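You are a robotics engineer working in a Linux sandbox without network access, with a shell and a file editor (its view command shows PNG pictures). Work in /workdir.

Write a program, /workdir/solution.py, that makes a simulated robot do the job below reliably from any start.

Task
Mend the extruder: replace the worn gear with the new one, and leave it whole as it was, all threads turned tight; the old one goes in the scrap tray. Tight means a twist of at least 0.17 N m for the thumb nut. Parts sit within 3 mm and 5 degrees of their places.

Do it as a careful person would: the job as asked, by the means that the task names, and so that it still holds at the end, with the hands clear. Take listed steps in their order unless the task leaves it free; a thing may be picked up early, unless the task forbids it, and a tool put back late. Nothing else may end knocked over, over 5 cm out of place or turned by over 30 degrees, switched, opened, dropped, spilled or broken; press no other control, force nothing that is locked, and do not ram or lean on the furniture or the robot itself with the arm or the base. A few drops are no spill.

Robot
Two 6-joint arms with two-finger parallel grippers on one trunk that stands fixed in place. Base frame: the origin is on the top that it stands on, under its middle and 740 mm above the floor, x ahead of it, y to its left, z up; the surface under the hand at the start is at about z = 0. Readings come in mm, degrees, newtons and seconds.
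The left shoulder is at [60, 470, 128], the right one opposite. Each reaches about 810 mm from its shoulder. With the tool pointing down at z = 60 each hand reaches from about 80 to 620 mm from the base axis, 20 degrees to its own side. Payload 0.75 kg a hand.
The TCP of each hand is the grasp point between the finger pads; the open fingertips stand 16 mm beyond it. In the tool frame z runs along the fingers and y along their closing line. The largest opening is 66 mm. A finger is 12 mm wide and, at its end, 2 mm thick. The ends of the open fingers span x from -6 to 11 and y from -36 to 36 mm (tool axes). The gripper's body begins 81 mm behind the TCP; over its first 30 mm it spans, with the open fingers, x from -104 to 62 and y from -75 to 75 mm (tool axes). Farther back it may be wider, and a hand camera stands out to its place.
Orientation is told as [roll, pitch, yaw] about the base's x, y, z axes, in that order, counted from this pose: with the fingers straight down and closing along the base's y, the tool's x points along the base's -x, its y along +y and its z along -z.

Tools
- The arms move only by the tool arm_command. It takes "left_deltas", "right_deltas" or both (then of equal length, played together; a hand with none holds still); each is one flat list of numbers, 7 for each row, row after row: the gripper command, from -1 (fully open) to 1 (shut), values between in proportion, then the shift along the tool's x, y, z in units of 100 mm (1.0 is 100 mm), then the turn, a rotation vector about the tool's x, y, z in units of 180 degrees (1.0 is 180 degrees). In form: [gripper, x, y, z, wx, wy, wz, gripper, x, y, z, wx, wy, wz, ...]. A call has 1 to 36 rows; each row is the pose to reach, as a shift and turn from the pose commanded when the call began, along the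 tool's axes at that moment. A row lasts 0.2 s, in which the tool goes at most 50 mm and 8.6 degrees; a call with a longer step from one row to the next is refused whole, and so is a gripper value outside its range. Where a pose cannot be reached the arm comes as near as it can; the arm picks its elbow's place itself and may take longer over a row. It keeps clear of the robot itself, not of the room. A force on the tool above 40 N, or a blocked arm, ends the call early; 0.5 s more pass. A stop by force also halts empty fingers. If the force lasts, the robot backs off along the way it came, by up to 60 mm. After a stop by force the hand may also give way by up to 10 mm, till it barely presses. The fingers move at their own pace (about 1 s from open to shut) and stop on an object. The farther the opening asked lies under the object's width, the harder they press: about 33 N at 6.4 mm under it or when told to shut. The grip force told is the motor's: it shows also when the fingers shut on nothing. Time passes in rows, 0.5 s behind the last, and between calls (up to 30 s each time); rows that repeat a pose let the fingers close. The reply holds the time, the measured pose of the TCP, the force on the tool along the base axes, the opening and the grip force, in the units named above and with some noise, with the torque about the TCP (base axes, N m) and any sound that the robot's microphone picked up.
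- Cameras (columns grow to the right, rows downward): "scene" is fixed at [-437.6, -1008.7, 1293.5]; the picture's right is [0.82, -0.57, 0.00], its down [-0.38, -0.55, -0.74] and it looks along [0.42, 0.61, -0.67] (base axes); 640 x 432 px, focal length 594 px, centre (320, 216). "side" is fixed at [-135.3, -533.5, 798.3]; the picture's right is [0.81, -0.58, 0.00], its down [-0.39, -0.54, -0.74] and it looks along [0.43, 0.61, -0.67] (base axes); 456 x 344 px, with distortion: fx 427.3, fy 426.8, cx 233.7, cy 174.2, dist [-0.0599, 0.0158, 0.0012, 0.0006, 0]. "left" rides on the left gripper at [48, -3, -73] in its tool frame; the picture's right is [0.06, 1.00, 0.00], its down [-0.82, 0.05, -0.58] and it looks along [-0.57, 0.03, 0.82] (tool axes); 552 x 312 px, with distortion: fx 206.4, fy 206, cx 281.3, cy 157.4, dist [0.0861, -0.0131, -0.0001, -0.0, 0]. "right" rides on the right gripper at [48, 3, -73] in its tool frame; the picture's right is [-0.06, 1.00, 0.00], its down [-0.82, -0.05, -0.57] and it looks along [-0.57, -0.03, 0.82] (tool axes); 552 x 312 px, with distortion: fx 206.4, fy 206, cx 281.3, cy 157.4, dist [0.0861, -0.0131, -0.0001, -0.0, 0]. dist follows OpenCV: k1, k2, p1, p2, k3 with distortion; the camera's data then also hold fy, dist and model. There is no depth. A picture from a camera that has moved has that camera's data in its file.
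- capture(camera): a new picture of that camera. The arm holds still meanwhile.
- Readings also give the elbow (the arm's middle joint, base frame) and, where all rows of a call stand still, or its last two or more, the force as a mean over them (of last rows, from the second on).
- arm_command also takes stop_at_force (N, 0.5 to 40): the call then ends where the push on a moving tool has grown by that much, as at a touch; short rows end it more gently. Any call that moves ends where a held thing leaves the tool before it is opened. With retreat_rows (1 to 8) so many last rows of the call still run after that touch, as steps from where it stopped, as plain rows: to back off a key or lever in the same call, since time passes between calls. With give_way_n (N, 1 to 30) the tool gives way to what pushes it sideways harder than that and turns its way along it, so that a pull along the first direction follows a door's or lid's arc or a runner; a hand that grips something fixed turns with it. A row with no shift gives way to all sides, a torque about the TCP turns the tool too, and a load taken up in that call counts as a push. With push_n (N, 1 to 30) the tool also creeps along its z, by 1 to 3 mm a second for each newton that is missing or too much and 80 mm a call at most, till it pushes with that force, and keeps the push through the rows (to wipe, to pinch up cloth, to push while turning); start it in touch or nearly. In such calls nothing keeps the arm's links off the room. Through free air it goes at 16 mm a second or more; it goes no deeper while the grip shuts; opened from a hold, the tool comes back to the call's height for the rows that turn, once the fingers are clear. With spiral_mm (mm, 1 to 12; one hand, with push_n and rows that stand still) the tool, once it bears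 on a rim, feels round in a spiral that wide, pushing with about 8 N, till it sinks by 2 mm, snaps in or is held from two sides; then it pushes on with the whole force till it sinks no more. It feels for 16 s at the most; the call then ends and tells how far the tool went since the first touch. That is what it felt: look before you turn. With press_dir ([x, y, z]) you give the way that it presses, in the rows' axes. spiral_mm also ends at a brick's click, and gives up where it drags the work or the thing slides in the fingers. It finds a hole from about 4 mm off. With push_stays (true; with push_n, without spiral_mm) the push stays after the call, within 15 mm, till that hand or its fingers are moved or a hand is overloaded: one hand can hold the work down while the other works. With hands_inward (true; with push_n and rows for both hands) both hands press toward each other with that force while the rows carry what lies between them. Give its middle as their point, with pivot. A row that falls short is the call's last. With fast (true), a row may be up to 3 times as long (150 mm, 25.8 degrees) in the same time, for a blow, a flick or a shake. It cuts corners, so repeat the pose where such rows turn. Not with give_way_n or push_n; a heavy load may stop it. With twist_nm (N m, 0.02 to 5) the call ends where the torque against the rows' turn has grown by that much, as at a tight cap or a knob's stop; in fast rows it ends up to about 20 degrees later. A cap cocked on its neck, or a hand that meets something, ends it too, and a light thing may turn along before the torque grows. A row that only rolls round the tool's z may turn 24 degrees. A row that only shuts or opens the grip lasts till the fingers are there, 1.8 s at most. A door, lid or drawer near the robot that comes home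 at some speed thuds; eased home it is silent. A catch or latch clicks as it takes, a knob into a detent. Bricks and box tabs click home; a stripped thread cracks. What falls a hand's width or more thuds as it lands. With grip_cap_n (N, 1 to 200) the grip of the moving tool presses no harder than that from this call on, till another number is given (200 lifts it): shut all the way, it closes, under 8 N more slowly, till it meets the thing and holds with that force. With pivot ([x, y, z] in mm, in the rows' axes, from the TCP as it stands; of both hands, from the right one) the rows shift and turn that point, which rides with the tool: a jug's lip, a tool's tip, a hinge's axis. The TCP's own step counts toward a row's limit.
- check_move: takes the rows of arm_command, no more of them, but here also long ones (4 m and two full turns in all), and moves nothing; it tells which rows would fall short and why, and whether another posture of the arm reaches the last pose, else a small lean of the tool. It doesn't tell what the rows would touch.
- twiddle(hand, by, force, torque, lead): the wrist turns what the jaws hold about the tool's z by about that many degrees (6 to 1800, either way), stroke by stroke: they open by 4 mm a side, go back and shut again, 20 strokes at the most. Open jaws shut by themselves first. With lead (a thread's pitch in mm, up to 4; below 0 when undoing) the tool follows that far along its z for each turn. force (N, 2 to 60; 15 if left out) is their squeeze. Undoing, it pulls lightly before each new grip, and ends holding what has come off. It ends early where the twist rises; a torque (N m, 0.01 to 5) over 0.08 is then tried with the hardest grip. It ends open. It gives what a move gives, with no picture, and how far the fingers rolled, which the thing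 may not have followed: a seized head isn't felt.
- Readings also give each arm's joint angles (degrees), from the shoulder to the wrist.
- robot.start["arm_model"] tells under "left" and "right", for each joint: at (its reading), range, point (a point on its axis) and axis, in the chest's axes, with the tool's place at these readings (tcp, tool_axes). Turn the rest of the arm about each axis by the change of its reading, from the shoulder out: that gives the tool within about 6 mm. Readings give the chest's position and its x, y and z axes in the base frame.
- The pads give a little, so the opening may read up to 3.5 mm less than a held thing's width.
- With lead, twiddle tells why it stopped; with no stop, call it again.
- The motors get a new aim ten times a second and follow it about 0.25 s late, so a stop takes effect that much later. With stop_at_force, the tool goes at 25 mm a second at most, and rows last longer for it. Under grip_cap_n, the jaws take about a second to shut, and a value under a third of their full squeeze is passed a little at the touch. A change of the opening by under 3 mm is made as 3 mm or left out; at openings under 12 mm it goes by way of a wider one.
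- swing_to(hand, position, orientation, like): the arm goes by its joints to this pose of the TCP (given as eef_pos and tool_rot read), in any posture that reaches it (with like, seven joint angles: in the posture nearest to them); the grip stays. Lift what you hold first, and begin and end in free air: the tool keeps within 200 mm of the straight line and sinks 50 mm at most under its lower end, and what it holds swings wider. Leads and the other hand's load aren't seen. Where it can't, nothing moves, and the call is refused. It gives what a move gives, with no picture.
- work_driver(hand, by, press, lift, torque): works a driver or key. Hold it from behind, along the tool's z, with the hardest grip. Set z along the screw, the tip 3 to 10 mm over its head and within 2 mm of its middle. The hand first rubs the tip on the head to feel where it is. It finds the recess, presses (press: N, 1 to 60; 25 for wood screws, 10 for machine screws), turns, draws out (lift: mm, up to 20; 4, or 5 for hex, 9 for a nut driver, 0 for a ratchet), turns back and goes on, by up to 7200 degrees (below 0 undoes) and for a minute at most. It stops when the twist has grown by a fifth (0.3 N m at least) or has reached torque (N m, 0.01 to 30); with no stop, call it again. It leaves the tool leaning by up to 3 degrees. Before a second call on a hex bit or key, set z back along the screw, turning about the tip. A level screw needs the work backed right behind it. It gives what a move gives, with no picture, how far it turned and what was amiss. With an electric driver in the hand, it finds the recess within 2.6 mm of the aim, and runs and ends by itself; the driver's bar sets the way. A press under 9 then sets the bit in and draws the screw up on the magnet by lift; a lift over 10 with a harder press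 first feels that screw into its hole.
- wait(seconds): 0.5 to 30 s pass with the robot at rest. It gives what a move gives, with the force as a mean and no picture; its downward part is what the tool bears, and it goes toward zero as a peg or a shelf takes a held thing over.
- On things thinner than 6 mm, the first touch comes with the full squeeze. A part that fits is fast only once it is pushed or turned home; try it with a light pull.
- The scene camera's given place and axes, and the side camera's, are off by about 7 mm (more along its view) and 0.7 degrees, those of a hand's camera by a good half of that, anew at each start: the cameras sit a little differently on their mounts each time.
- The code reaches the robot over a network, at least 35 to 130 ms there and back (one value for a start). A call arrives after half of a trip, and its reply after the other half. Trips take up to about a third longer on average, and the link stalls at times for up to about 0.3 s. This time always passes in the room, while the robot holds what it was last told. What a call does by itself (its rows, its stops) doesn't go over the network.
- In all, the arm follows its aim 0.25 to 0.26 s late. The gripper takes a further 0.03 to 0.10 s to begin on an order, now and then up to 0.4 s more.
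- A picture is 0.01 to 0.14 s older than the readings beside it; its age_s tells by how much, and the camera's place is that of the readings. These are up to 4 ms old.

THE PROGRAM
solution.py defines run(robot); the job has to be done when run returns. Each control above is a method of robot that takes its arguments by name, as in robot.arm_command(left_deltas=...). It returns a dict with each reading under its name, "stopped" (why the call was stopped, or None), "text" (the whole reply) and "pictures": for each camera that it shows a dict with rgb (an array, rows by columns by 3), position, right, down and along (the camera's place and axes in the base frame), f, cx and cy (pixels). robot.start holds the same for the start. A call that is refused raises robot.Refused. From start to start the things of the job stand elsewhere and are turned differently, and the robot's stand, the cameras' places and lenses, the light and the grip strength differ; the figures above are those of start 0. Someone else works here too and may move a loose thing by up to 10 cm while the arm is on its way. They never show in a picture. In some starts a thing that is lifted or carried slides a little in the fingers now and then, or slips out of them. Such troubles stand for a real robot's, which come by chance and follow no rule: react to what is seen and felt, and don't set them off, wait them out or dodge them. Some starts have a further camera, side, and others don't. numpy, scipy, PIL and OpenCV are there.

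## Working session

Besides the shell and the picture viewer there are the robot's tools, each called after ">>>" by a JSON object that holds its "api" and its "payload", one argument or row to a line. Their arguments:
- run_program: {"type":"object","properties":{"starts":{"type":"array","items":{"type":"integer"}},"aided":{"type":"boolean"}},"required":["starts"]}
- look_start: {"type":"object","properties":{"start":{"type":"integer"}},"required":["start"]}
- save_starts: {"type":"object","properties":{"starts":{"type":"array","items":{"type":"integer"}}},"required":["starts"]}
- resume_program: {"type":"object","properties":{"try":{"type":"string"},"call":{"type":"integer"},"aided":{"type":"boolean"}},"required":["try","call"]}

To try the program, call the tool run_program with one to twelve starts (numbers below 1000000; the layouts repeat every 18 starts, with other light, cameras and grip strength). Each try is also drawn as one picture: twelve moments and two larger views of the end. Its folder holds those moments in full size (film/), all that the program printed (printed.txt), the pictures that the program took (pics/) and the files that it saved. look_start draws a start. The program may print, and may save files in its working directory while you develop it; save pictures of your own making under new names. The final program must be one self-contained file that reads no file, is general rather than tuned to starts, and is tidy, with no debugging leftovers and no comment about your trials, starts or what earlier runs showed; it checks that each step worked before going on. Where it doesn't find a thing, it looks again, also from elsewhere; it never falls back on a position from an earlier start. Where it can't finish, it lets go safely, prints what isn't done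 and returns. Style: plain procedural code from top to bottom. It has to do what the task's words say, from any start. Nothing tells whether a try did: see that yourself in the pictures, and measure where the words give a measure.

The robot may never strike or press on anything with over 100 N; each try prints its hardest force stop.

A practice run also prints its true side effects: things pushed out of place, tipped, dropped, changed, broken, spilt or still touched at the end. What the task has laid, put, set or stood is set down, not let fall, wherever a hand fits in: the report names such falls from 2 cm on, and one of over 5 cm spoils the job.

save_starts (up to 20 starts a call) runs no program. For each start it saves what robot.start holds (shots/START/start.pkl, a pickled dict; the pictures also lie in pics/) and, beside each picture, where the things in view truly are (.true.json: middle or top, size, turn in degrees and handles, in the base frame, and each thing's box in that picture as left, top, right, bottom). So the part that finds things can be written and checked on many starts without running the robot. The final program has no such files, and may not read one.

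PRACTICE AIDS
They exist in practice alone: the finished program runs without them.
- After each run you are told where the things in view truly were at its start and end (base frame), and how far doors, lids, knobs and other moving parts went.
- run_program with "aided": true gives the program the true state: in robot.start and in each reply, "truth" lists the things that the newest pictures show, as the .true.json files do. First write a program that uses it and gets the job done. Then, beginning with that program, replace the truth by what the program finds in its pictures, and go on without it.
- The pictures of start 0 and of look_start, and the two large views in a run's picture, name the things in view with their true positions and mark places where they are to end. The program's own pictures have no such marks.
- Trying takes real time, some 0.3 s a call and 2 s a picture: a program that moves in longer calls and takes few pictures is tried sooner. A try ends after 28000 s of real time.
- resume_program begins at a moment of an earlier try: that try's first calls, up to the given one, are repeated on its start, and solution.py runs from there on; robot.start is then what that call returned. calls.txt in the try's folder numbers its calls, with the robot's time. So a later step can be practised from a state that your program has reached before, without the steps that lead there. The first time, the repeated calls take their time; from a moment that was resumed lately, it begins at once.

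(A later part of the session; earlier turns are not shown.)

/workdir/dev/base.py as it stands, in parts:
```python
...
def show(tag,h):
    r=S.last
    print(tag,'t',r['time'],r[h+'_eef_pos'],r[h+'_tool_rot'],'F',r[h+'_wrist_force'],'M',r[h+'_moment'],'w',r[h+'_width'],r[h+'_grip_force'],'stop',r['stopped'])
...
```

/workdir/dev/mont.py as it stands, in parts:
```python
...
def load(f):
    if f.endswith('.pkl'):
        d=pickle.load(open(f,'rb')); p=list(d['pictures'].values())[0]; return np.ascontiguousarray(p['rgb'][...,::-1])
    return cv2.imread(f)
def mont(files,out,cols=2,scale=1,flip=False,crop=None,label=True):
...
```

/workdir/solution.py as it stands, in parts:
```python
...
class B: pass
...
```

View /workdir/pics/m.png

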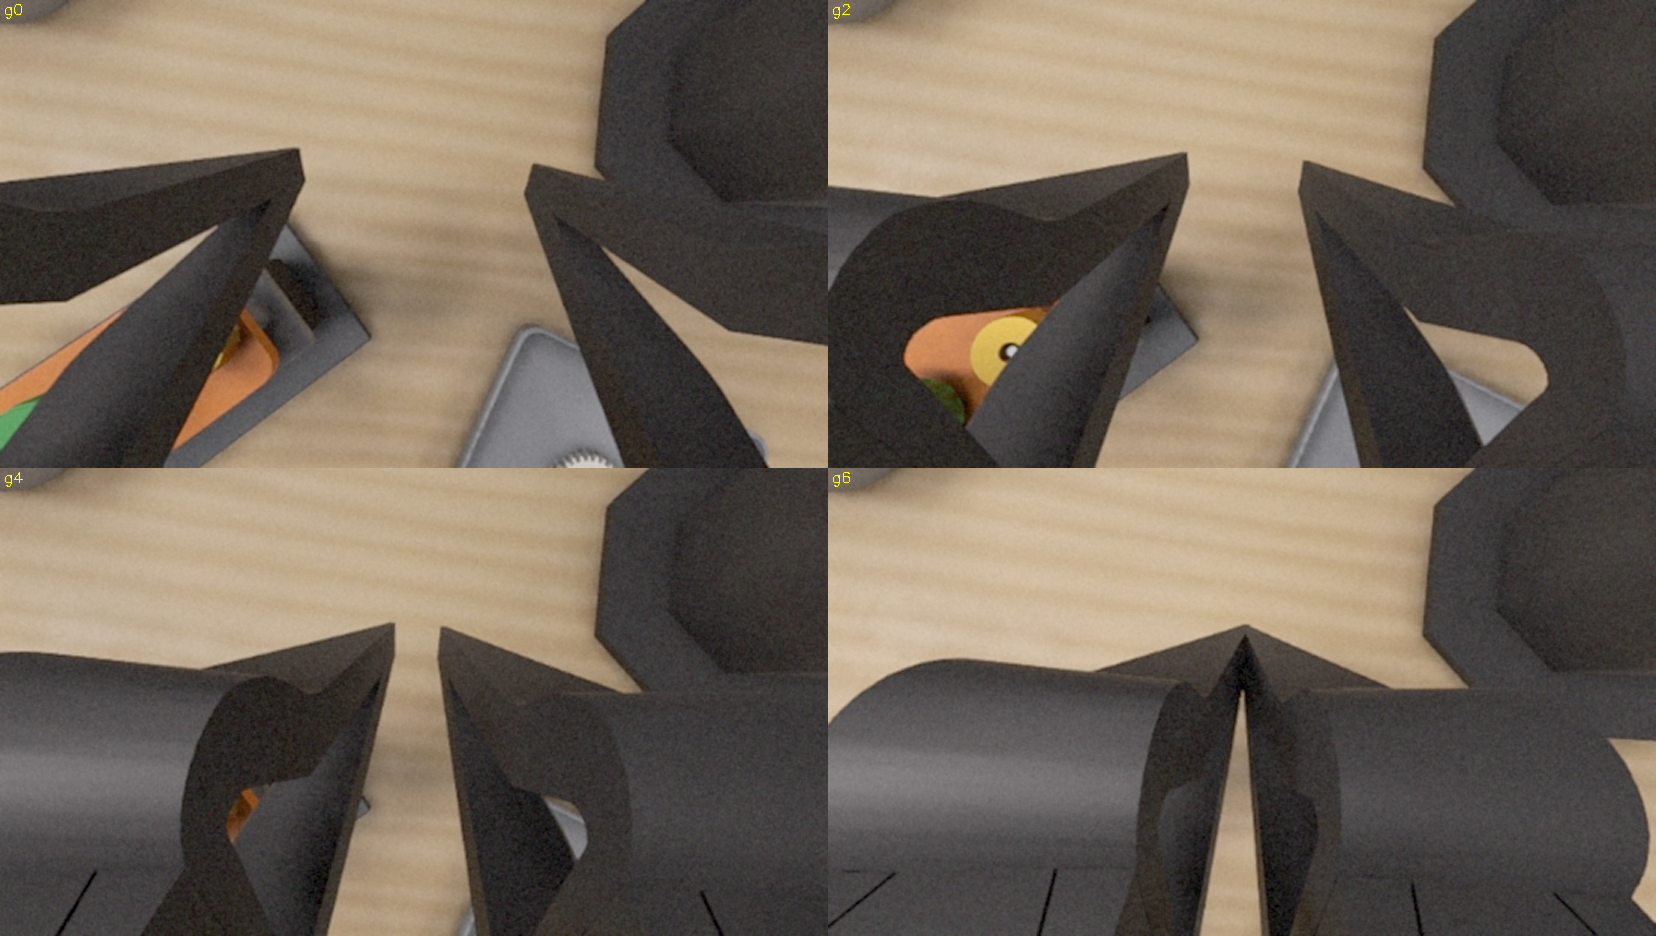

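```bash
cd /workdir; cat > dev/fing.py <<'E'
import pickle,numpy as np,cv2
from scipy.optimize import least_squares
from scipy.spatial.transform import Rotation as Rot
from scipy.ndimage import map_coordinates,gaussian_filter1d
R0=np.diag([-1.,1.,-1.])
def rpy(r,p,y): return Rot.from_euler('xyz',[r,p,y],degrees=True).as_matrix()@R0
def camtool(d,h):
    p=d['pictures'][h];R=rpy(*d[h+'_tool_rot']);t=np.array(d[h+'_eef_pos'])
    return R.T@np.c_[p['right'],p['down'],p['along']],R.T@(p['position']-t)
def undist(p,uv):
    K=np.array([[p['f'],0,p['cx']],[0,p['fy'],p['cy']],[0,0,1]])
    return cv2.undistortPoints(np.array(uv,float).reshape(-1,1,2),K,np.array(p['dist'],float)).reshape(-1,2)
if __name__=='__main__':
    for h in ('left','right'):
        L=[camtool(pickle.load(open(f'shots/{s}/start.pkl','rb')),h) for s in range(18)]
        print(h,np.mean([l[0] for l in L],0).round(4),np.mean([l[1] for l in L],0).round(2),np.std([l[1] for l in L],0).round(2))
    ims=[]
    for s in range(18):
      for h in ('left','right'):
        d=pickle.load(open(f'shots/{s}/start.pkl','rb'));im=d['pictures'][h]['rgb'][80:160,170:390,::-1]
        ims.append(cv2.resize(im,None,fx=2,fy=2))
    cv2.imwrite('pics/m.png',np.vstack([np.hstack(ims[i:i+4]) for i in range(0,32,4)]))
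E
python3 dev/fing.py
```

```text
left [[ 5.970e-02 -8.165e-01 -5.742e-01]
 [ 9.982e-01  4.880e-02  3.450e-02]
 [-1.000e-04 -5.752e-01  8.180e-01]] [ 47.84  -2.87 -72.32] [0.86 0.78 0.36]
right [[-0.0598 -0.8166 -0.5741]
 [ 0.9982 -0.0489 -0.0344]
 [-0.     -0.5751  0.8181]] [ 47.79   2.89 -73.43] [0.82 0.79 0.15]
```

View /workdir/pics/m.png

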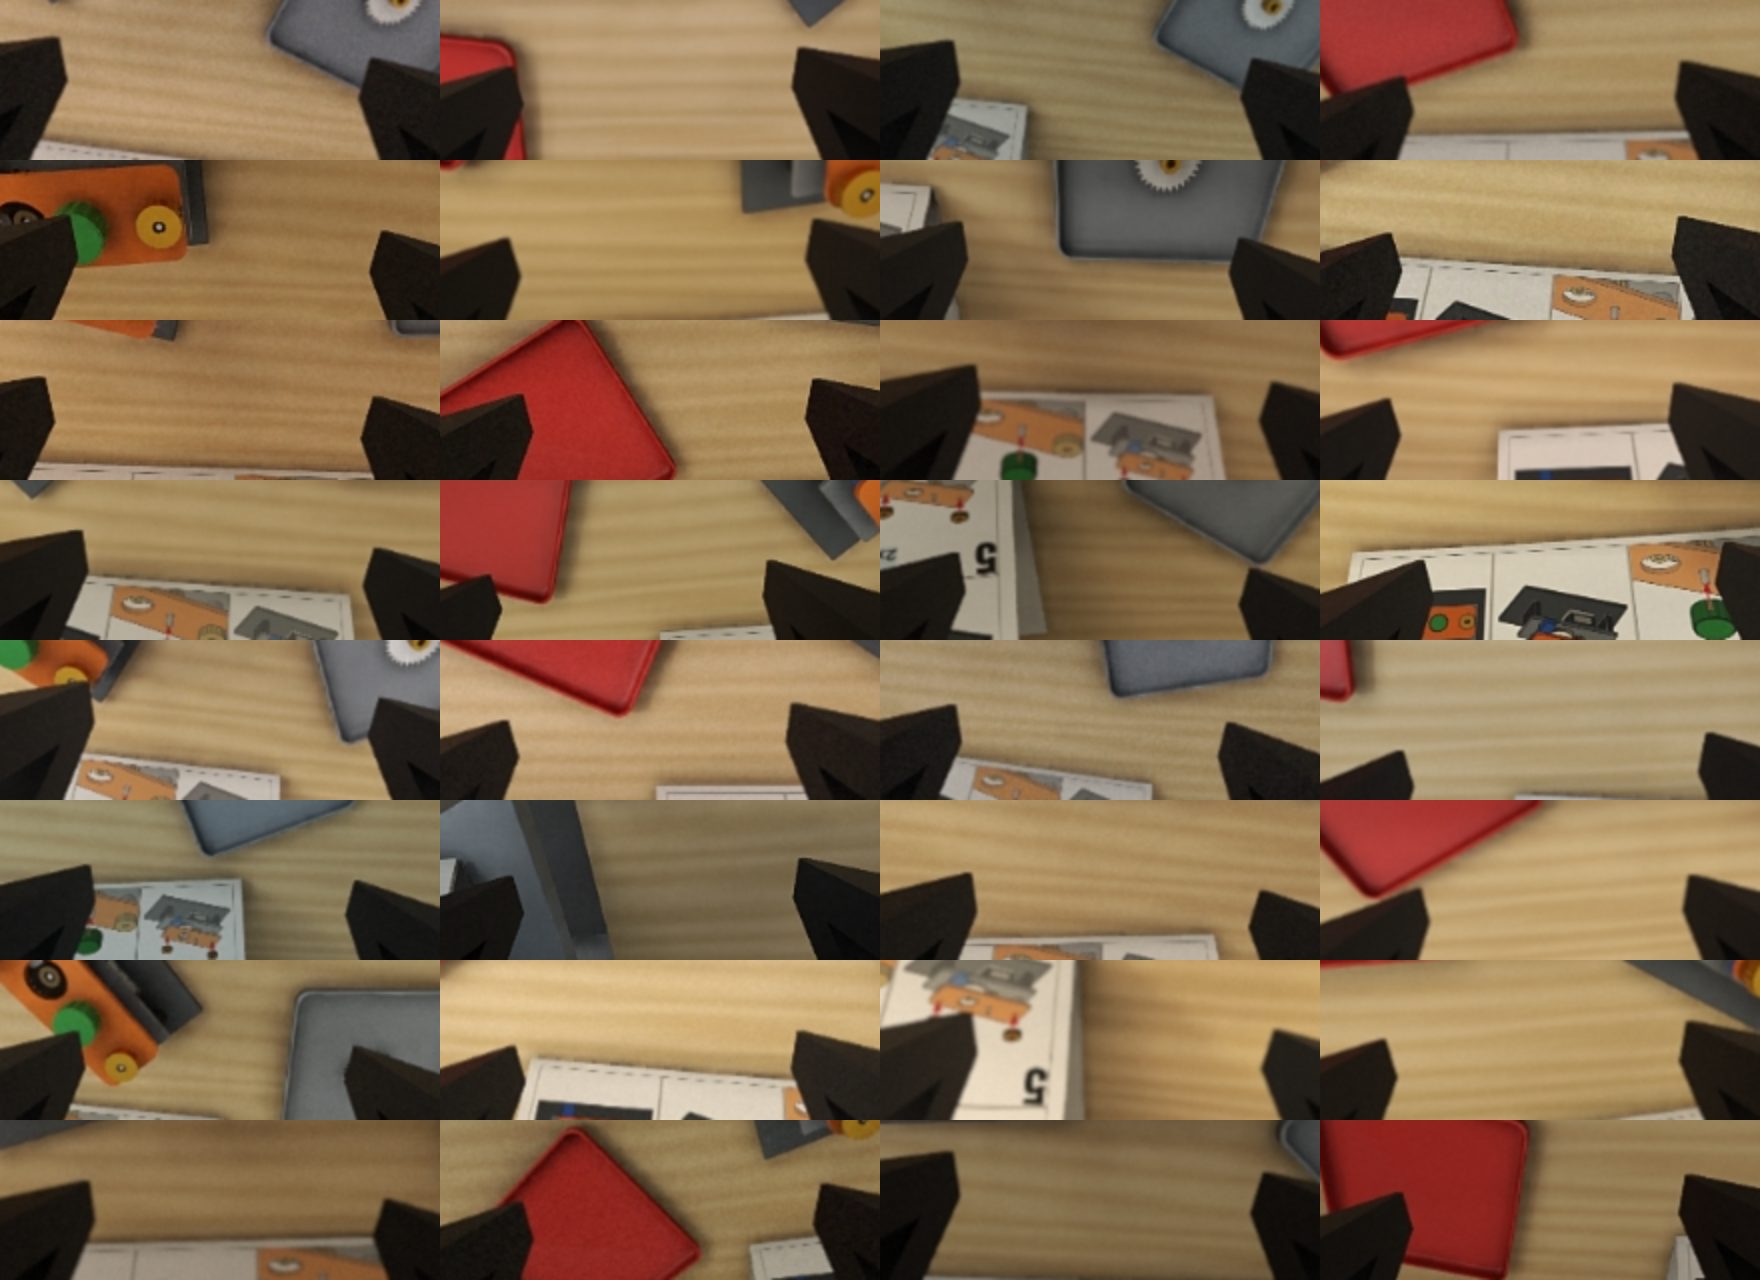

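```bash
cd /workdir; cat > dev/fing2.py <<'E'
import sys;sys.path.insert(0,'dev')
from fing import *
def todist(p,xy):
    k1,k2,p1,p2,k3=p['dist'];x,y=xy[...,0],xy[...,1];r2=x*x+y*y;k=1+k1*r2+k2*r2*r2+k3*r2**3
    return np.stack([p['f']*(x*k+2*p1*x*y+p2*(r2+2*x*x))+p['cx'],p['fy']*(y*k+p1*(r2+2*y*y)+2*p2*x*y)+p['cy']],-1)
def nominal(h):
    s=1 if h=='left' else -1
    R=np.array([[.0598*s,-.8165,-.5742],[.9982,.0489*s,.0344*s],[0,-.5752,.818]]);R=Rot.from_matrix(R).as_matrix()
    return R,np.array([47.8,-2.9*s,-72.9])
SEG=[(0,2,np.linspace(.04,.7,22)),(0,1,np.linspace(.15,.85,10)),(1,3,np.linspace(.04,.8,26))]
def wire(M,w):
    P=[];T=[];sg=[]
    for s in (-1,1):
        V=M*[1,s,1]+[0,s*w/2,0]
        for k,(a,b,ts) in enumerate(SEG):
            P.append(V[a]+ts[:,None]*(V[b]-V[a]));T.append(np.tile(V[b]-V[a],(len(ts),1)));sg+=[s*(-1 if k==0 else 1)]*len(ts)
    T=np.vstack(T)
    return np.vstack(P),T/np.linalg.norm(T,axis=1)[:,None],np.array(sg)
def proj(p,R,t,P):
    Q=(P-t)@R;return todist(p,Q[:,:2]/Q[:,2:])
def pose(h,x):
    R,t=nominal(h);return Rot.from_rotvec(x[3:6],degrees=True).as_matrix()@R,t+x[:3]
def measure(p,R,t,M,w,rng):
    P,T,sg=wire(M,w);u=proj(p,R,t,P);d=proj(p,R,t,P+.1*T)-u;d/=np.linalg.norm(d,axis=1)[:,None];n=np.c_[d[:,1],-d[:,0]]*-sg[:,None]
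    s=np.arange(-rng-2,rng+2.01,.25);g=p['rgb'].astype(float).mean(2)
    q=u[:,None]+s[None,:,None]*n[:,None]
    pr=np.mean([map_coordinates(g,[q[...,1]+k*d[:,1:2],q[...,0]+k*d[:,0:1]],order=1,mode='nearest') for k in (-1,0,1)],0)
    G=gaussian_filter1d(pr,2.5,axis=1,order=1)*4
    sc=G/(np.roll(pr,8,1)+15); sc[:,:8]=0;sc[:,-8:]=0
    i=sc.argmax(1);r=np.arange(len(i))
    i=np.array([j-4+G[k,j-4:j+5].argmax() if j>5 else 5 for k,j in enumerate(i)])
    a,b,c=G[r,i-1],G[r,i],G[r,i+1];o=s[i]+.25*np.clip((a-c)/(2*(a-2*b+c)-1e-9),-1,1)
    return u+o[:,None]*n,n,(b>8)
if __name__=='__main__':
    M=np.array([[10.,1,16],[0,0,16],[16,22,-20],[-12,2,-40]])
    D=[]
    for s in range(18):
        d=pickle.load(open(f'shots/{s}/start.pkl','rb'))
        for h in ('left','right'): D.append([d['pictures'][h],h,d[h+'_width'],len(D)])
    for i in range(5):
        d=pickle.load(open(f'runs/005_start0/g{i}.pkl','rb'));D.append([d['pictures']['left'],'left',d['left_width'],0])
    X=np.zeros((36,6))
    # init from picked corners in g0/g4
    def r0(m):
        M=m.reshape(4,3);R,t=pose('left',np.zeros(6));r=[]
        for w,L,Rr in ((65.9,[(199,99),(203,120),(100,111),(116,300)],[(355,109),(350,129),(410,119),(416,300)]),(13,[(263,103),(263,124),(140,133),(216,300)],[(294,105),(292,126),(410,148),(316,300)])):
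            for s,U in ((-1,L),(1,Rr)):
                u=proj(D[0][0],R,t,M*[1,s,1]+[0,s*w/2,0]);U=np.array(U,float)
                r+=list((u[:2]-U[:2]).ravel())
                for a,b in((0,2),(1,3)):
                    n=u[b]-u[a];n=np.array([n[1],-n[0]])/np.linalg.norm(n);r.append(n@(U[b]-u[a]))
        return r+[M[2,2]+20,M[3,2]+30]
    o=least_squares(r0,M.ravel());M=o.x.reshape(4,3);print(M.round(1),np.abs(o.fun).max())
    for it,rng in enumerate((14,12,8,5,3,2,2)):
        O=[measure(p,*pose(h,X[k]),M,w,rng) for p,h,w,k in D]
        for O_,(p,h,w,k) in zip(O[36:],D[36:]):
            if w<60: 
                for a in (0,58): O_[2][a+10:a+22]=False
        def res(z,fixM):
            m=M if fixM else z[:12].reshape(4,3);x=z[12:].reshape(36,6);r=[]
            for (p,h,w,k),(q,n,ok) in zip(D,O): r.append(((proj(p,*pose(h,x[k]),wire(m,w)[0])-q)*n).sum(1)*ok/.2)
            return np.r_[np.concatenate(r),(x/[2.5,2.5,2.5,.3,.3,.3]).ravel()*.5,(z[8]+20)*10,(z[11]+30)*10,(z[:12]-M.ravel())*.01]
        o=least_squares(res,np.r_[M.ravel(),X.ravel()],args=(it<2,),loss='cauchy',f_scale=rng*.7,max_nfev=8)
        if it>=2:M=o.x[:12].reshape(4,3)
        X=o.x[12:].reshape(36,6)
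        if it==3:
            sh=X[:,:3].mean(0)*[1,0,1];M=M-sh;X[:,:3]-=sh
        print(it,np.median(np.abs(o.fun[:41*116]))*.2,M.round(2).tolist(),X.mean(0).round(2),X.std(0).round(2))
    print(X[:8].round(2))
    pickle.dump((M,X),open('dev/fing.pkl','wb'))
E
time python3 dev/fing2.py
```

```text
[[ 14.4   0.8  15.6]
 [  4.5   0.7  15. ]
 [ 21.7  17.5 -20. ]
 [-12.8   6.2 -30.2]] 12.538896439364057
0 0.8651759812606642 [[14.39, 0.83, 15.58], [4.55, 0.71, 14.98], [21.66, 17.51, -19.99], [-12.76, 6.15, -30.22]] [ 0.95 -0.04  0.01  0.05  1.11  0.08] [0.58 0.37 0.27 0.48 0.84 0.54]
1 0.42162149205732913 [[14.39, 0.83, 15.58], [4.55, 0.71, 14.98], [21.66, 17.51, -19.99], [-12.76, 6.15, -30.22]] [ 2.67 -0.11 -1.3   0.2   1.04 -0.01] [1.43 0.71 1.74 0.73 1.19 0.81]
2 0.15159108347125 [[14.81, 0.32, 15.59], [5.22, -0.23, 13.86], [21.1, 17.12, -20.06], [-10.7, 3.72, -30.6]] [ 2.6  -0.14 -1.23  0.07  0.99 -0.03] [2.2  1.07 2.66 0.73 0.96 0.76]
3 0.08899176890088878 [[12.33, 0.23, 16.48], [2.3, -0.03, 16.05], [18.43, 17.11, -18.81], [-14.38, 4.3, -28.74]] [-0.   -0.18  0.    0.09  0.93 -0.04] [2.3  1.58 2.93 0.49 0.68 0.68]
4 0.06316875595135375 [[12.3, 0.18, 16.54], [2.28, -0.08, 16.13], [18.56, 16.9, -19.23], [-14.98, 4.52, -28.8]] [ 0.01 -0.34 -0.01  0.07  0.76 -0.11] [2.72 2.25 3.41 0.47 0.83 0.83]
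5 0.05627732929220584 [[12.3, 0.12, 16.32], [2.27, -0.11, 15.95], [18.65, 16.68, -19.49], [-15.1, 4.59, -28.85]] [ 0.01 -0.34  0.    0.06  0.71 -0.1 ] [2.67 2.29 3.35 0.48 0.81 0.74]
6 0.05561060622990817 [[12.28, 0.12, 16.3], [2.24, -0.1, 15.94], [18.65, 16.71, -19.57], [-15.1, 4.58, -28.9]] [ 0.02 -0.33  0.    0.05  0.69 -0.09] [2.67 2.3  3.34 0.47 0.79 0.72]
[[-4.950e+00  2.040e+00  2.410e+00 -5.000e-02  1.050e+00 -3.000e-01]
 [-1.280e+00  2.030e+00 -4.080e+00  3.000e-02  1.340e+00  3.600e-01]
 [-3.530e+00 -1.700e-01 -9.200e-01 -3.900e-01  1.100e+00 -1.400e-01]
 [ 2.640e+00  9.400e-01 -5.010e+00  3.900e-01  1.030e+00 -1.000e-02]
 [-2.100e+00 -2.300e-01  4.370e+00 -2.200e-01  8.700e-01  3.600e-01]
 [-1.000e-01  7.400e-01  3.360e+00  5.000e-02  6.100e-01  3.500e-01]
 [ 4.610e+00  1.740e+00 -1.004e+01 -4.600e-01  9.700e-01  3.900e-01]
 [ 1.240e+00  1.950e+00 -2.340e+00  5.000e-02  6.300e-01 -3.000e-02]]
real	1m18.486s
user	1m27.860s
sys	0m0.342s
```

```bash
cd /workdir; cat > dev/vis.py <<'E'
import numpy as np, cv2
from scipy.ndimage import gaussian_filter1d
from scipy.spatial.transform import Rotation as Rot

# ---------------------------------------------------------------- frames

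def frame(R=None, p=(0, 0, 0)):
    T = np.eye(4)
    T[:3, :3] = np.eye(3) if R is None else R
    T[:3, 3] = p
    return T

def spin(w):
    return Rot.from_rotvec(np.asarray(w, float), degrees=True).as_matrix()

def turn_of(R):
    return Rot.from_matrix(R[:3, :3]).as_rotvec(degrees=True)

def flat(x, y, z, yaw=0.0):
    return frame(spin([0, 0, yaw]), [x, y, z])

def inv(T):
    return frame(T[:3, :3].T, -T[:3, :3].T @ T[:3, 3])

def carry(T, P):
    return np.asarray(P, float) @ T[:3, :3].T + T[:3, 3]

def unit(v):
    return v / (np.linalg.norm(v, axis=-1, keepdims=True) + 1e-12)

def pixels(pic, xy):
    k1, k2, p1, p2, k3 = pic.get("dist", (0, 0, 0, 0, 0))
    x, y = xy[..., 0], xy[..., 1]
    r2 = np.minimum(x * x + y * y, 3.0)
    k = 1 + r2 * (k1 + r2 * (k2 + r2 * k3))
    u = x * k + 2 * p1 * x * y + p2 * (r2 + 2 * x * x)
    v = y * k + p1 * (r2 + 2 * y * y) + 2 * p2 * x * y
    return np.stack([pic["f"] * u + pic["cx"], pic.get("fy", pic["f"]) * v + pic["cy"]], -1)

def plane(Q):
    return Q[..., :2] / np.maximum(Q[..., 2:], 5.0)

def sample(img, uv):
    uv = uv.astype(np.float32)
    return cv2.remap(img, uv[..., 0], uv[..., 1], cv2.INTER_LINEAR, borderMode=cv2.BORDER_REPLICATE)

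# ---------------------------------------------------------------- shapes

TONES = {"table": (170, 140, 100), "base": (55, 56, 60), "deck": (80, 80, 84), "black": (20, 20, 20),
         "orange": (185, 85, 28), "green": (45, 125, 50), "brass": (170, 125, 40), "blue": (35, 70, 150),
         "steel": (150, 148, 148), "white": (195, 188, 182), "brown": (70, 55, 38), "tray": (105, 105, 110),
         "red": (165, 35, 35)}

def slab(x0, x1, y0, y1, z0, z1, r, tone, holes=(), edges=True):
    return dict(c=np.array([x0 + x1, y0 + y1]) / 2, h=np.array([x1 - x0, y1 - y0]) / 2 - r, r=r, z=(z0, z1),
                tone=tone, holes=holes, edges=edges)

def disc(x, y, r, z0, z1, tone, holes=(), edges=True):
    return slab(x - r, x + r, y - r, y + r, z0, z1, r, tone, holes, edges)

def inside(s, xy):
    q = np.maximum(np.abs(xy - s["c"]) - s["h"], 0)
    ok = (q * q).sum(-1) <= s["r"] ** 2
    for x, y, r in s["holes"]:
        ok &= (xy[..., 0] - x) ** 2 + (xy[..., 1] - y) ** 2 > r * r
    return ok

def rim_pattern(s, gap):
    """Places round a slab: the corner or side that each lies on, and its outward normal."""
    place, normal = [], []
    for k in range(4):
        corner = np.array([(1, 1), (-1, 1), (-1, -1), (1, -1)][k], float)
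        before = np.array([(1, -1), (1, 1), (-1, 1), (-1, -1)][k], float)
        n = int(np.linalg.norm((corner - before) * s["h"]) / gap)
        for t in (np.arange(n) + 0.5) / max(n, 1):
            place.append(before + t * (corner - before))
            normal.append(k * np.pi / 2)
        n = int(round(s["r"] * np.pi / 2 / gap * 1.5))
        for t in (np.arange(n) + 0.5) / max(n, 1):
            place.append(corner)
            normal.append((k + t) * np.pi / 2)
    return np.array(place).reshape(-1, 2), np.c_[np.cos(normal), np.sin(normal)]

def outline(s, eye, gap, like=None):
    like = like or s
    place, normal = rim_pattern(like, gap)
    rings = [(s["c"] + place * s["h"] + s["r"] * normal, normal)]
    for (x, y, r), (_, _, r0) in zip(s["holes"], like["holes"]):
        a = np.linspace(0, 2 * np.pi, int(9 * r0 / gap) + 4, endpoint=False)
        n = np.c_[np.cos(a), np.sin(a)]
        rings.append(([x, y] + r * n, n))
    P, D = [], []
    for xy, n in rings:
        for z in s["z"]:
            P.append(np.c_[xy, np.full(len(xy), z)])
            D.append(np.c_[-n[:, 1], n[:, 0], np.zeros(len(n))])
    count = int((like["z"][1] - like["z"][0]) / gap * 1.5)
    zs = np.linspace(*s["z"], count + 2)[1:-1]
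    for corner in {tuple(np.array(k) * (like["h"] > 0.01)) for k in ((1, 1), (-1, 1), (-1, -1), (1, -1))}:
        c = s["c"] + corner * s["h"]
        d = eye[:2] - c
        for side in (-1, 1):
            a = np.arctan2(d[1], d[0]) + side * np.arccos(min(1, s["r"] / (np.hypot(*d) + 1e-9)))
            P.append(np.c_[np.tile(c + s["r"] * np.array([np.cos(a), np.sin(a)]), (count, 1)), zs])
            D.append(np.tile([0, 0, 1.0], (count, 1)))
    return np.vstack(P), np.vstack(D)

def cast(bodies, xy):
    """Which face each sight line meets first: twice the slab's number, plus one for its side; -2 for none."""
    rays = np.c_[xy, np.ones(len(xy))]
    best, label, k = np.full(len(xy), 1e9), np.full(len(xy), -2), 0
    for shape, T in bodies:
        eye, d = inv(T)[:3, 3], rays @ T[:3, :3]
        dz = np.where(np.abs(d[:, 2]) < 1e-6, 1e-6, d[:, 2])
        for s in shape:
            mid = np.r_[s["c"], np.mean(s["z"])] - eye
            reach = np.linalg.norm(np.r_[s["h"] + s["r"], (s["z"][1] - s["z"][0]) / 2])
            near = np.flatnonzero(np.linalg.norm(np.cross(unit(d), mid), axis=1) < reach)
            zs = np.linspace(s["z"][1], s["z"][0], int((s["z"][1] - s["z"][0]) / 1.5) + 2)
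            t = (zs - eye[2]) / dz[near, None]
            t = np.where(inside(s, eye[:2] + t[..., None] * d[near, None, :2]) & (t > 0), t, 1e9)
            first, depth = t.argmin(1), t.min(1)
            hit = depth < best[near]
            best[near[hit]], label[near[hit]] = depth[hit], 2 * k + (first[hit] > 0)
            k += 1
    return label

def model_edges(view, bodies, which, ground="table", gap=None, keep=False):
    """The clean, visible edges of one body, with the colour step that each should show."""
    shape, T = bodies[which]
    pic, eye = view["pic"], inv(T)[:3, 3]
    px = 1.0 / pic["f"]
    slabs = [s for b, _ in bodies for s in b]
    first = sum(len(b) for b, _ in bodies[:which])
    P, D, own = [], [], []
    for k, s in enumerate(shape):
        if s["edges"]:
            g = gap or 4.5 * px * np.linalg.norm(np.r_[s["c"], s["z"][1]] - eye)
            p, d = outline(s, eye, g)
            P.append(p), D.append(d), own.append(np.full(len(p), first + k))
    P, D, own = np.vstack(P), np.vstack(D), np.concatenate(own)
    index = np.arange(len(P))
    Q = carry(T, P)
    xy = plane(Q)
    along = unit(plane(carry(T, P + 0.05 * D)) - xy)
    n = np.c_[along[:, 1], -along[:, 0]]
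    ok = (Q[:, 2] > 20) & (np.abs(xy) < 1.5).all(1)
    ok &= sample(view["free"], pixels(pic, xy)[None])[0] > 0.99
    index, P, own, xy, n = index[ok], P[ok], own[ok], xy[ok], n[ok]
    probes = np.array([-2.4, -0.5, 0.5, 2.4])
    L = cast(bodies, (xy[:, None] + probes[:, None] * px * n[:, None]).reshape(-1, 2)).reshape(-1, 4)
    tone = np.log(np.array([TONES[s["tone"]] for s in slabs] + [TONES[ground]], float))
    look = tone[L // 2] - 0.4 * (L % 2)[..., None]
    step = look[:, 2] - look[:, 1]
    ok = (L[:, 1] != L[:, 2]) & ((L[:, 1] // 2 == own) | (L[:, 2] // 2 == own))
    ok &= (np.abs(look[:, 0] - look[:, 1]).max(1) < 0.1) & (np.abs(look[:, 3] - look[:, 2]).max(1) < 0.1)
    ok &= np.linalg.norm(step, axis=1) > 0.5
    return dict(P=P[ok], n=n[ok], step=step[ok], own=own[ok] - first, index=index[ok], faces=L[ok])

def edge_scores(view, xy, n, step, offsets):
    pic = view["pic"]
    along = np.c_[-n[:, 1], n[:, 0]] / pic["f"]
    line = xy[:, None] + offsets[:, None] * n[:, None] / pic["f"]
    profile = np.mean([sample(view["rgb"], pixels(pic, line + k * along[:, None])) for k in (-1, 0, 1)], 0)
    dx = offsets[1] - offsets[0]
    slope = gaussian_filter1d(profile, 0.6 / dx, axis=1, order=1, mode="nearest") / dx
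    g = slope / (profile + 12)
    grey = g.mean(2, keepdims=True)
    g = g - 0.55 * grey
    want = unit(step - 0.55 * step.mean(1, keepdims=True))
    match = (g * want[:, None]).sum(2)
    score = np.maximum(match, 0) ** 2 / (np.linalg.norm(g, axis=2) + 1e-6)
    return score * sample(view["free"], pixels(pic, line)), slope, profile

def find_edges(view, xy, n, step, reach):
    """For each model edge, how far along its normal (px) the picture has it, and how clearly."""
    offsets = np.arange(-reach - 2.5, reach + 2.51, 0.25)
    score, slope, profile = edge_scores(view, xy, n, step, offsets)
    rows = np.arange(len(xy))
    i = (np.sqrt(score) * np.exp(-0.5 * (offsets / (1.2 * reach)) ** 2))[:, 10:-10].argmax(1) + 10
    strength = score[rows, i]
    seen = unit(profile[rows, i + 6] - profile[rows, i - 6])
    rise = (slope * seen[:, None]).sum(2)
    j = i - 4 + rise[rows[:, None], i[:, None] + np.arange(-4, 5)].argmax(1)
    a, b, c = rise[rows, j - 2], rise[rows, j], rise[rows, j + 2]
    shift = offsets[j] + 0.25 * np.clip((a - c) / np.minimum(a - 2 * b + c, -1e-6), -1, 1)
    weight = np.clip((strength - 0.02) / 0.05, 0, 1) * np.clip(b / 12, 0, 1) * (np.abs(j - i) < 4)
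    return shift, weight

def nudge(T, x, centre):
    R = spin(x[3:])
    return T @ frame(R, centre - R @ centre + x[:3])

def fit_body(view, bodies, which, sigma, reaches=(8, 5, 3, 2, 1.5), ground="table", centre=(0, 0, 0), prior=None):
    """Move one body till its edges lie on the picture's. sigma: doubt of the prior along and about its axes."""
    shape, T0 = bodies[which]
    bodies, f, centre = list(bodies), view["pic"]["f"], np.array(centre, float)
    x = np.zeros(6)
    if prior is not None:
        change = inv(prior) @ T0
        x, T0 = np.r_[carry(change, centre) - centre, turn_of(change)], prior
    W = np.diag(1 / np.array(sigma, float) ** 2)
    out = dict(T=nudge(T0, x, centre), good=0.0, count=0, sd=np.array(sigma, float))
    for reach in reaches:
        bodies[which] = (shape, nudge(T0, x, centre))
        e = model_edges(view, bodies, which, ground)
        if len(e["P"]) < 8:
            return dict(out, good=0.0, count=0)
        across = lambda y: f * (plane(carry(nudge(T0, y, centre), e["P"])) * e["n"]).sum(1)
        shift, weight = find_edges(view, plane(carry(bodies[which][1], e["P"])), e["n"], e["step"], reach)
        target = across(x) + shift
        J = np.array([(across(x + 0.01 * d) - across(x)) / 0.01 for d in np.eye(6)]).T
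        for scale in np.geomspace(reach, max(0.4, reach / 5), 6):
            r = target - across(x)
            w = weight / (1 + (r / scale) ** 2) ** 2 / max(0.6, scale) ** 2
            H = J.T @ (J * w[:, None]) + W
            x = x + np.linalg.solve(H, J.T @ (w * r) - W @ x)
        r = target - across(x)
        hit = (np.abs(r) < 0.8) & (weight > 0.2)
        out = dict(T=nudge(T0, x, centre), good=hit.mean(), count=int(hit.sum()), x=x,
                   sd=np.sqrt(np.diag(np.linalg.inv(H))), e=e, r=r, hit=hit, weight=weight)
    return out

def seek_body(view, bodies, which, span, yaws=(0,), ground="table", centre=(0, 0, 0)):
    """Coarse search: the shift in the picture and the turn at which a body's edges fit best."""
    shape, T0 = bodies[which]
    bodies, pic, centre = list(bodies), view["pic"], np.array(centre, float)
    best = (-1.0, T0)
    soft = cv2.GaussianBlur(view["log"], (0, 0), 1.3)
    soft = soft - 0.55 * soft.mean(2, keepdims=True)
    grad = np.stack([cv2.Sobel(soft, cv2.CV_32F, 1, 0), cv2.Sobel(soft, cv2.CV_32F, 0, 1)], 2) / 8
    grad = grad * view["free"][..., None, None]
    grad = (grad / (np.sqrt((grad ** 2).sum((2, 3), keepdims=True)) + 0.03)).reshape(*soft.shape[:2], 6)
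    grad = np.pad(grad, ((span, span), (span, span), (0, 0)))
    for yaw in yaws:
        T = nudge(T0, np.array([0, 0, 0, 0, 0, yaw], float), centre)
        bodies[which] = (shape, T)
        e = model_edges(view, bodies, which, ground)
        if len(e["P"]) < 8:
            continue
        uv = np.round(pixels(pic, plane(carry(T, e["P"])))).astype(int)
        want = unit(e["step"] - 0.55 * e["step"].mean(1, keepdims=True))
        want = (e["n"][:, :, None] * want[:, None]).reshape(-1, 6).astype(np.float32)
        score = sum(np.maximum(grad[v:v + 2 * span + 1, u:u + 2 * span + 1] @ w, 0) ** 2
                    for (u, v), w in zip(uv, want)) / (len(uv) + 10)
        v, u = np.unravel_index(score.argmax(), score.shape)
        if score[v, u] > best[0]:
            mid = carry(T, e["P"]).mean(0)
            xy = plane(mid)
            scale = (pixels(pic, xy + 0.001) - pixels(pic, xy - 0.001)) / 0.002
            best = (score[v, u], frame(p=np.r_[(np.array([u, v]) - span) / scale * mid[2], 0]) @ T)
    return best[1], best[0]

FINGER = np.array([[12.1, 0.1, 16.4], [2.05, -0.1, 16.0], [18.9, 16.7, -19.3], [-14.8, 4.6, -29.1]])

def make_view(pic, mount=None, width=66.0):
    rgb = np.asarray(pic["rgb"], np.float32)
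    free = np.zeros(rgb.shape[:2], np.uint8)
    free[3:-3, 3:-3] = 1
    if mount is not None:
        for side in (-1, 1):
            a, b, c, d = FINGER * [1, side, 1] + [0, side * width / 2, 0]
            hub = np.array([24, side * (width / 2 + 8), -38.0])
            path = [b + 1.4 * (d - b), b, a, a + 0.8 * (c - a), hub, hub + [0, side * 45, 0]]
            path = np.vstack([np.linspace(p, q, 12) for p, q in zip(path, path[1:])])
            uv = np.clip(pixels(pic, plane(carry(inv(mount), path))), -900, 1500)
            edge = pic["cx"] + side * 900
            uv = np.vstack([uv, [edge, uv[-1, 1]], [edge, 900], [uv[0, 0], 900]])
            cv2.fillPoly(free, [np.round(uv).astype(np.int32)], 0)
        free = cv2.erode(free, np.ones((5, 5), np.uint8))
    return dict(pic=pic, rgb=rgb, log=np.log(rgb + 12), free=free.astype(np.float32))
E
cat > dev/dbg.py <<'E'
from vis import *
import pickle
from fing2 import pose as fpose
from fing import rpy
def overlay(view,bodies,fits=(),scale=3,crop=None,ground='table',gamma=0.75,allw=False):
    im=(255*(view['rgb']/255)**gamma).astype(np.uint8)[...,::-1]
    im=cv2.resize(np.ascontiguousarray(im),None,fx=scale,fy=scale,interpolation=cv2.INTER_CUBIC)
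    S=lambda uv:tuple(np.round(((np.array(uv)+.5)*scale-.5)*8).astype(int).tolist())
    cs,_=cv2.findContours((view['free']>.5).astype(np.uint8),cv2.RETR_LIST,cv2.CHAIN_APPROX_SIMPLE)
    cv2.drawContours(im,[c*scale for c in cs],-1,(120,120,0),1)
    if fits:
        for f in fits:
            if 'e' not in f: continue
            uv=pixels(view['pic'],plane(carry(f['T'],f['e']['P'])))
            for p,h in zip(uv,f['hit']): cv2.circle(im,S(p),10,(255,255,0) if h else (255,0,255),-1,cv2.LINE_AA,3)
    else:
        for k,(sh,T) in enumerate(bodies):
            if allw:
                P=np.vstack([outline(s,inv(T)[:3,3],1.5)[0] for s in sh]);Q=carry(T,P)
            else: Q=carry(T,model_edges(view,bodies,k,ground)['P'])
            for p in pixels(view['pic'],plane(Q)): cv2.circle(im,S(p),8,(255,255,0),-1,cv2.LINE_AA,3)
    if crop: im=im[crop[1]*scale:crop[3]*scale,crop[0]*scale:crop[2]*scale]
    return im
FM,FX=pickle.load(open('/workdir/dev/fing.pkl','rb'))
def mount0(h='left',k=0):
    R,t=fpose(h,FX[k]);return frame(spin([0,-.69,0]))@frame(R,t)
def loadview(f,h='left',mount=None):
    d=pickle.load(open(f,'rb'));m=mount0(h) if mount is None else mount
    v=make_view(d['pictures'][h],m,d[h+'_width']);v['tool']=frame(rpy(*d[h+'_tool_rot']),d[h+'_eef_pos']);v['cam']=v['tool']@m;v['d']=d
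    return v
E
cat > dev/t1.py <<'E'
import sys;sys.path.insert(0,'dev')
from dbg import *;from mont import mont
import time
TOP=[slab(-78,56,-26,26,80,86,6,'orange',[(6.8,0,13)]),disc(-66,0,11.8,86,98.5,'brass'),disc(42,16,11.8,86,98.5,'brass'),disc(-25.1,0,13.8,90,108,'green'),
 slab(-90,90,-52,52,0,8,0.01,'base'),slab(-78,66,-30,30,50,56,0.01,'deck',edges=False),slab(33,51,-50,26,67,79,4,'blue',edges=False)]
E=flat(242,126,0,-50);ims=[];out={}
for k in (0,1,2,3,5,6,8,9,13,14):
    v=loadview(f'runs/005_start0/ex{k}.pkl');T=inv(v['cam'])@E;t=time.time()
    T1,sc=seek_body(v,[(TOP,T)],0,40,(-6,0,6),centre=(0,0,86))
    f=fit_body(v,[(TOP,T1)],0,[10,10,10,5,5,5],centre=(0,0,86))
    Tt=E@inv(f['T'])@inv(mount0())
    print(k,round(sc,2),round(f['good'],2),f['count'],f['sd'].round(2),(Tt[:3,3]-v['tool'][:3,3]).round(1),turn_of(Tt@inv(v['tool'])).round(1),round(time.time()-t,2))
    out[k]=f['T']
    if k in(2,3,6,9):ims.append(overlay(v,[(TOP,f['T'])],allw=True,crop=(110,0,450,200),scale=3))
mont(ims,'pics/m.png',2);pickle.dump(out,open('dev/p1.pkl','wb'))
E
python3 dev/t1.py
```

```text
0 0.49 0.63 148 [0.07 0.09 0.16 0.31 0.08 0.1 ] [2.4 2.8 0.7] [0.8 0.  1.7] 0.15
1 0.43 0.58 158 [0.07 0.06 0.12 0.26 0.15 0.08] [2.3 3.5 0.9] [0.1 0.1 1.5] 0.15
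2 0.46 0.68 190 [0.11 0.22 0.15 0.2  0.12 0.19] [3.2 2.  3. ] [0.4 0.4 2.4] 0.12
3 0.39 0.67 197 [0.12 0.18 0.09 0.16 0.08 0.16] [1.9 1.  3.3] [ 0.2 -0.1  2. ] 0.13
5 0.53 0.78 182 [0.1  0.05 0.26 0.07 0.29 0.1 ] [ 1.8 -0.1  0.4] [-0.8  0.2  1.5] 0.12
6 0.49 0.74 212 [0.3  0.08 0.2  0.08 0.14 0.09] [ 2.5 -0.4  0.6] [-0.6  0.7  1.7] 0.13
8 0.43 0.66 156 [0.08 0.09 0.21 0.24 0.09 0.1 ] [-1.9 -1.   1.3] [0.3 1.  1.5] 0.11
9 0.38 0.61 159 [0.11 0.31 0.2  0.2  0.12 0.23] [-0.7 -0.7  4.8] [0.5 1.3 1.3] 0.1
13 0.45 0.81 189 [0.1  0.09 0.29 0.08 0.19 0.1 ] [-1.   4.3  0.8] [0.4 0.7 1.6] 0.1
14 0.45 0.77 223 [0.15 0.06 0.28 0.07 0.18 0.08] [-1.1  4.6  0.9] [0.5 0.7 1.5] 0.11
```

View /workdir/pics/m.png

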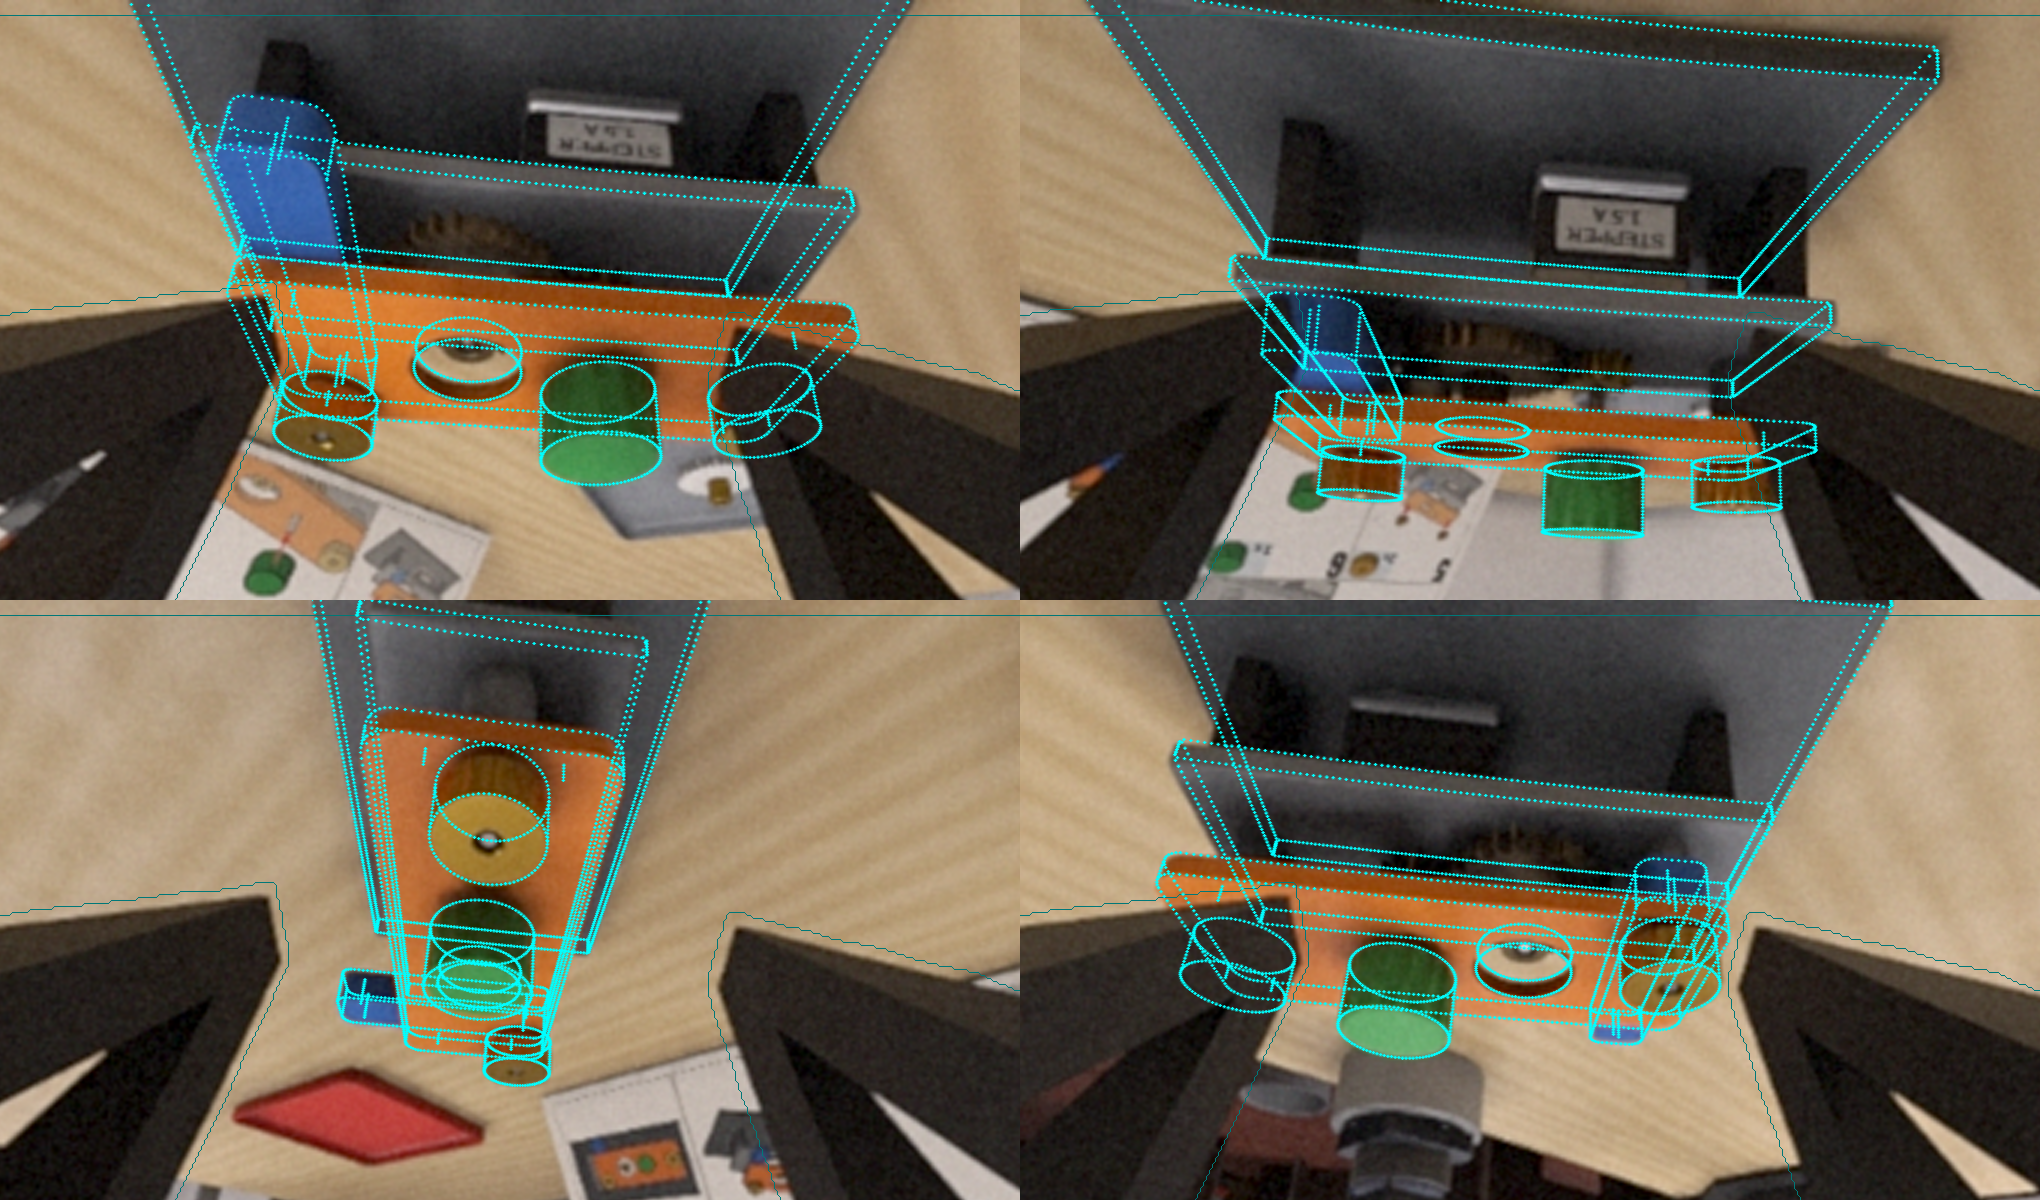

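```bash
cd /workdir; cat > dev/kin.py <<'E'
JOINTS = [0, 1, 3, 4, 5, 6]
DOWN = np.diag([-1.0, 1.0, -1.0])

def read_tool(r, hand):
    return frame(Rot.from_euler("xyz", r[hand + "_tool_rot"], degrees=True).as_matrix() @ DOWN, r[hand + "_eef_pos"])

def chain(model, chest, q):
    """Tool frame and Jacobian (mm and degrees for each degree) at six joint angles."""
    T, axes, points = frame(p=chest), [], []
    for j, angle in zip(JOINTS, q):
        axis, point = unit(np.array(model["axis"][j])), np.array(model["point"][j])
        axes.append(T[:3, :3] @ axis), points.append(carry(T, point))
        R = spin(axis * (angle - model["at"][j]))
        T = T @ frame(R, point - R @ point)
    T = T @ frame(Rot.from_matrix(np.array(model["tool_axes"]).T).as_matrix(), model["tcp"])
    return T, np.vstack([np.radians(np.cross(axes, T[:3, 3] - np.array(points))).T, np.array(axes).T])

def gap(A, B):
    return np.r_[B[:3, 3] - A[:3, 3], turn_of(B @ inv(A))]

def solve(model, chest, T, q):
    q = np.array(q, float)
    for _ in range(30):
        now, J = chain(model, chest, q)
        step = np.linalg.solve(J.T @ J + 1e-4 * np.eye(6), J.T @ gap(now, T))
        q += step * min(1, 20 / (np.abs(step).max() + 1e-9))
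        if np.abs(step).max() < 1e-4:
            break
    return q
E
cat dev/vis.py dev/kin.py > solution.py; cat >> solution.py <<'E'
import pickle
def run(robot):
    h='left';r=robot.start;m=r['arm_model'][h];ch=r['chest position']
    log=[];st=dict(C=read_tool(r,h),r=r)
    robot.arm_command(right_deltas=sum([[-1,0,-0.3*i,0,0,0,0] for i in range(1,8)],[]))
    def send(Ts,tag,pic=False,**kw):
        rows=[]
        for T in Ts:
            D=inv(st['C'])@T;rows+=[-1,*(D[:3,3]/100),*(turn_of(D)/180)]
        r=robot.arm_command(left_deltas=[float(x) for x in rows],**kw);st['C']=Ts[-1];st['r']=r
        e=dict(tag=tag,C=Ts[-1],r={k:v for k,v in r.items() if k not in('pictures','text')})
        if pic: e['pic']=robot.capture(camera=h)['pictures'][h]
        log.append(e)
    def line(T,tag,**kw):
        g=gap(st['C'],T);n=int(max(np.linalg.norm(g[:3])/35,np.linalg.norm(g[3:])/7))+1;C=st['C']
        send([frame(spin(g[3:]*i/n)@C[:3,:3],C[:3,3]+g[:3]*i/n) for i in list(range(1,n+1))+[n,n]],tag,**kw)
    q=np.array(r[h+'_joint angles'])[JOINTS]
    for k,(p,yaw) in enumerate((([255,141,140],40),([250,350,60],0),([330,0,130],-20))):
        T=flat(*p,yaw)@frame(DOWN)
        if k: line(frame(st['C'][:3,:3],st['C'][:3,3]*[1,1,0]+[0,0,190]),'mv');line(frame(T[:3,:3],[p[0],p[1],190]),'mv')
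        line(T,'mv');q=solve(m,ch,T,q)
        A=np.array([1.0,1.2,1.5,2.5,2.5,2.5])
        for i in range(1,41):
            tri=lambda x:2/np.pi*np.arcsin(np.sin(2*np.pi*x))
            d=A*tri(i/np.array([20,24,18,22,26,16.]))
            Ti=chain(m,ch,q+d)[0];send([Ti]*3,f'p{k}',pic=(k==0))
    line(flat(255,141,190,0)@frame(DOWN),'mv')
    for yaw in (40,80,120,160,120,80,40,0,-40,-80,-40,0):
        line(flat(242,126,160,yaw)@frame(DOWN),'roll',pic=True)
    pickle.dump(dict(log=log,m=m,ch=ch),open('log.pkl','wb'))
E
```

```text
(no output)
```

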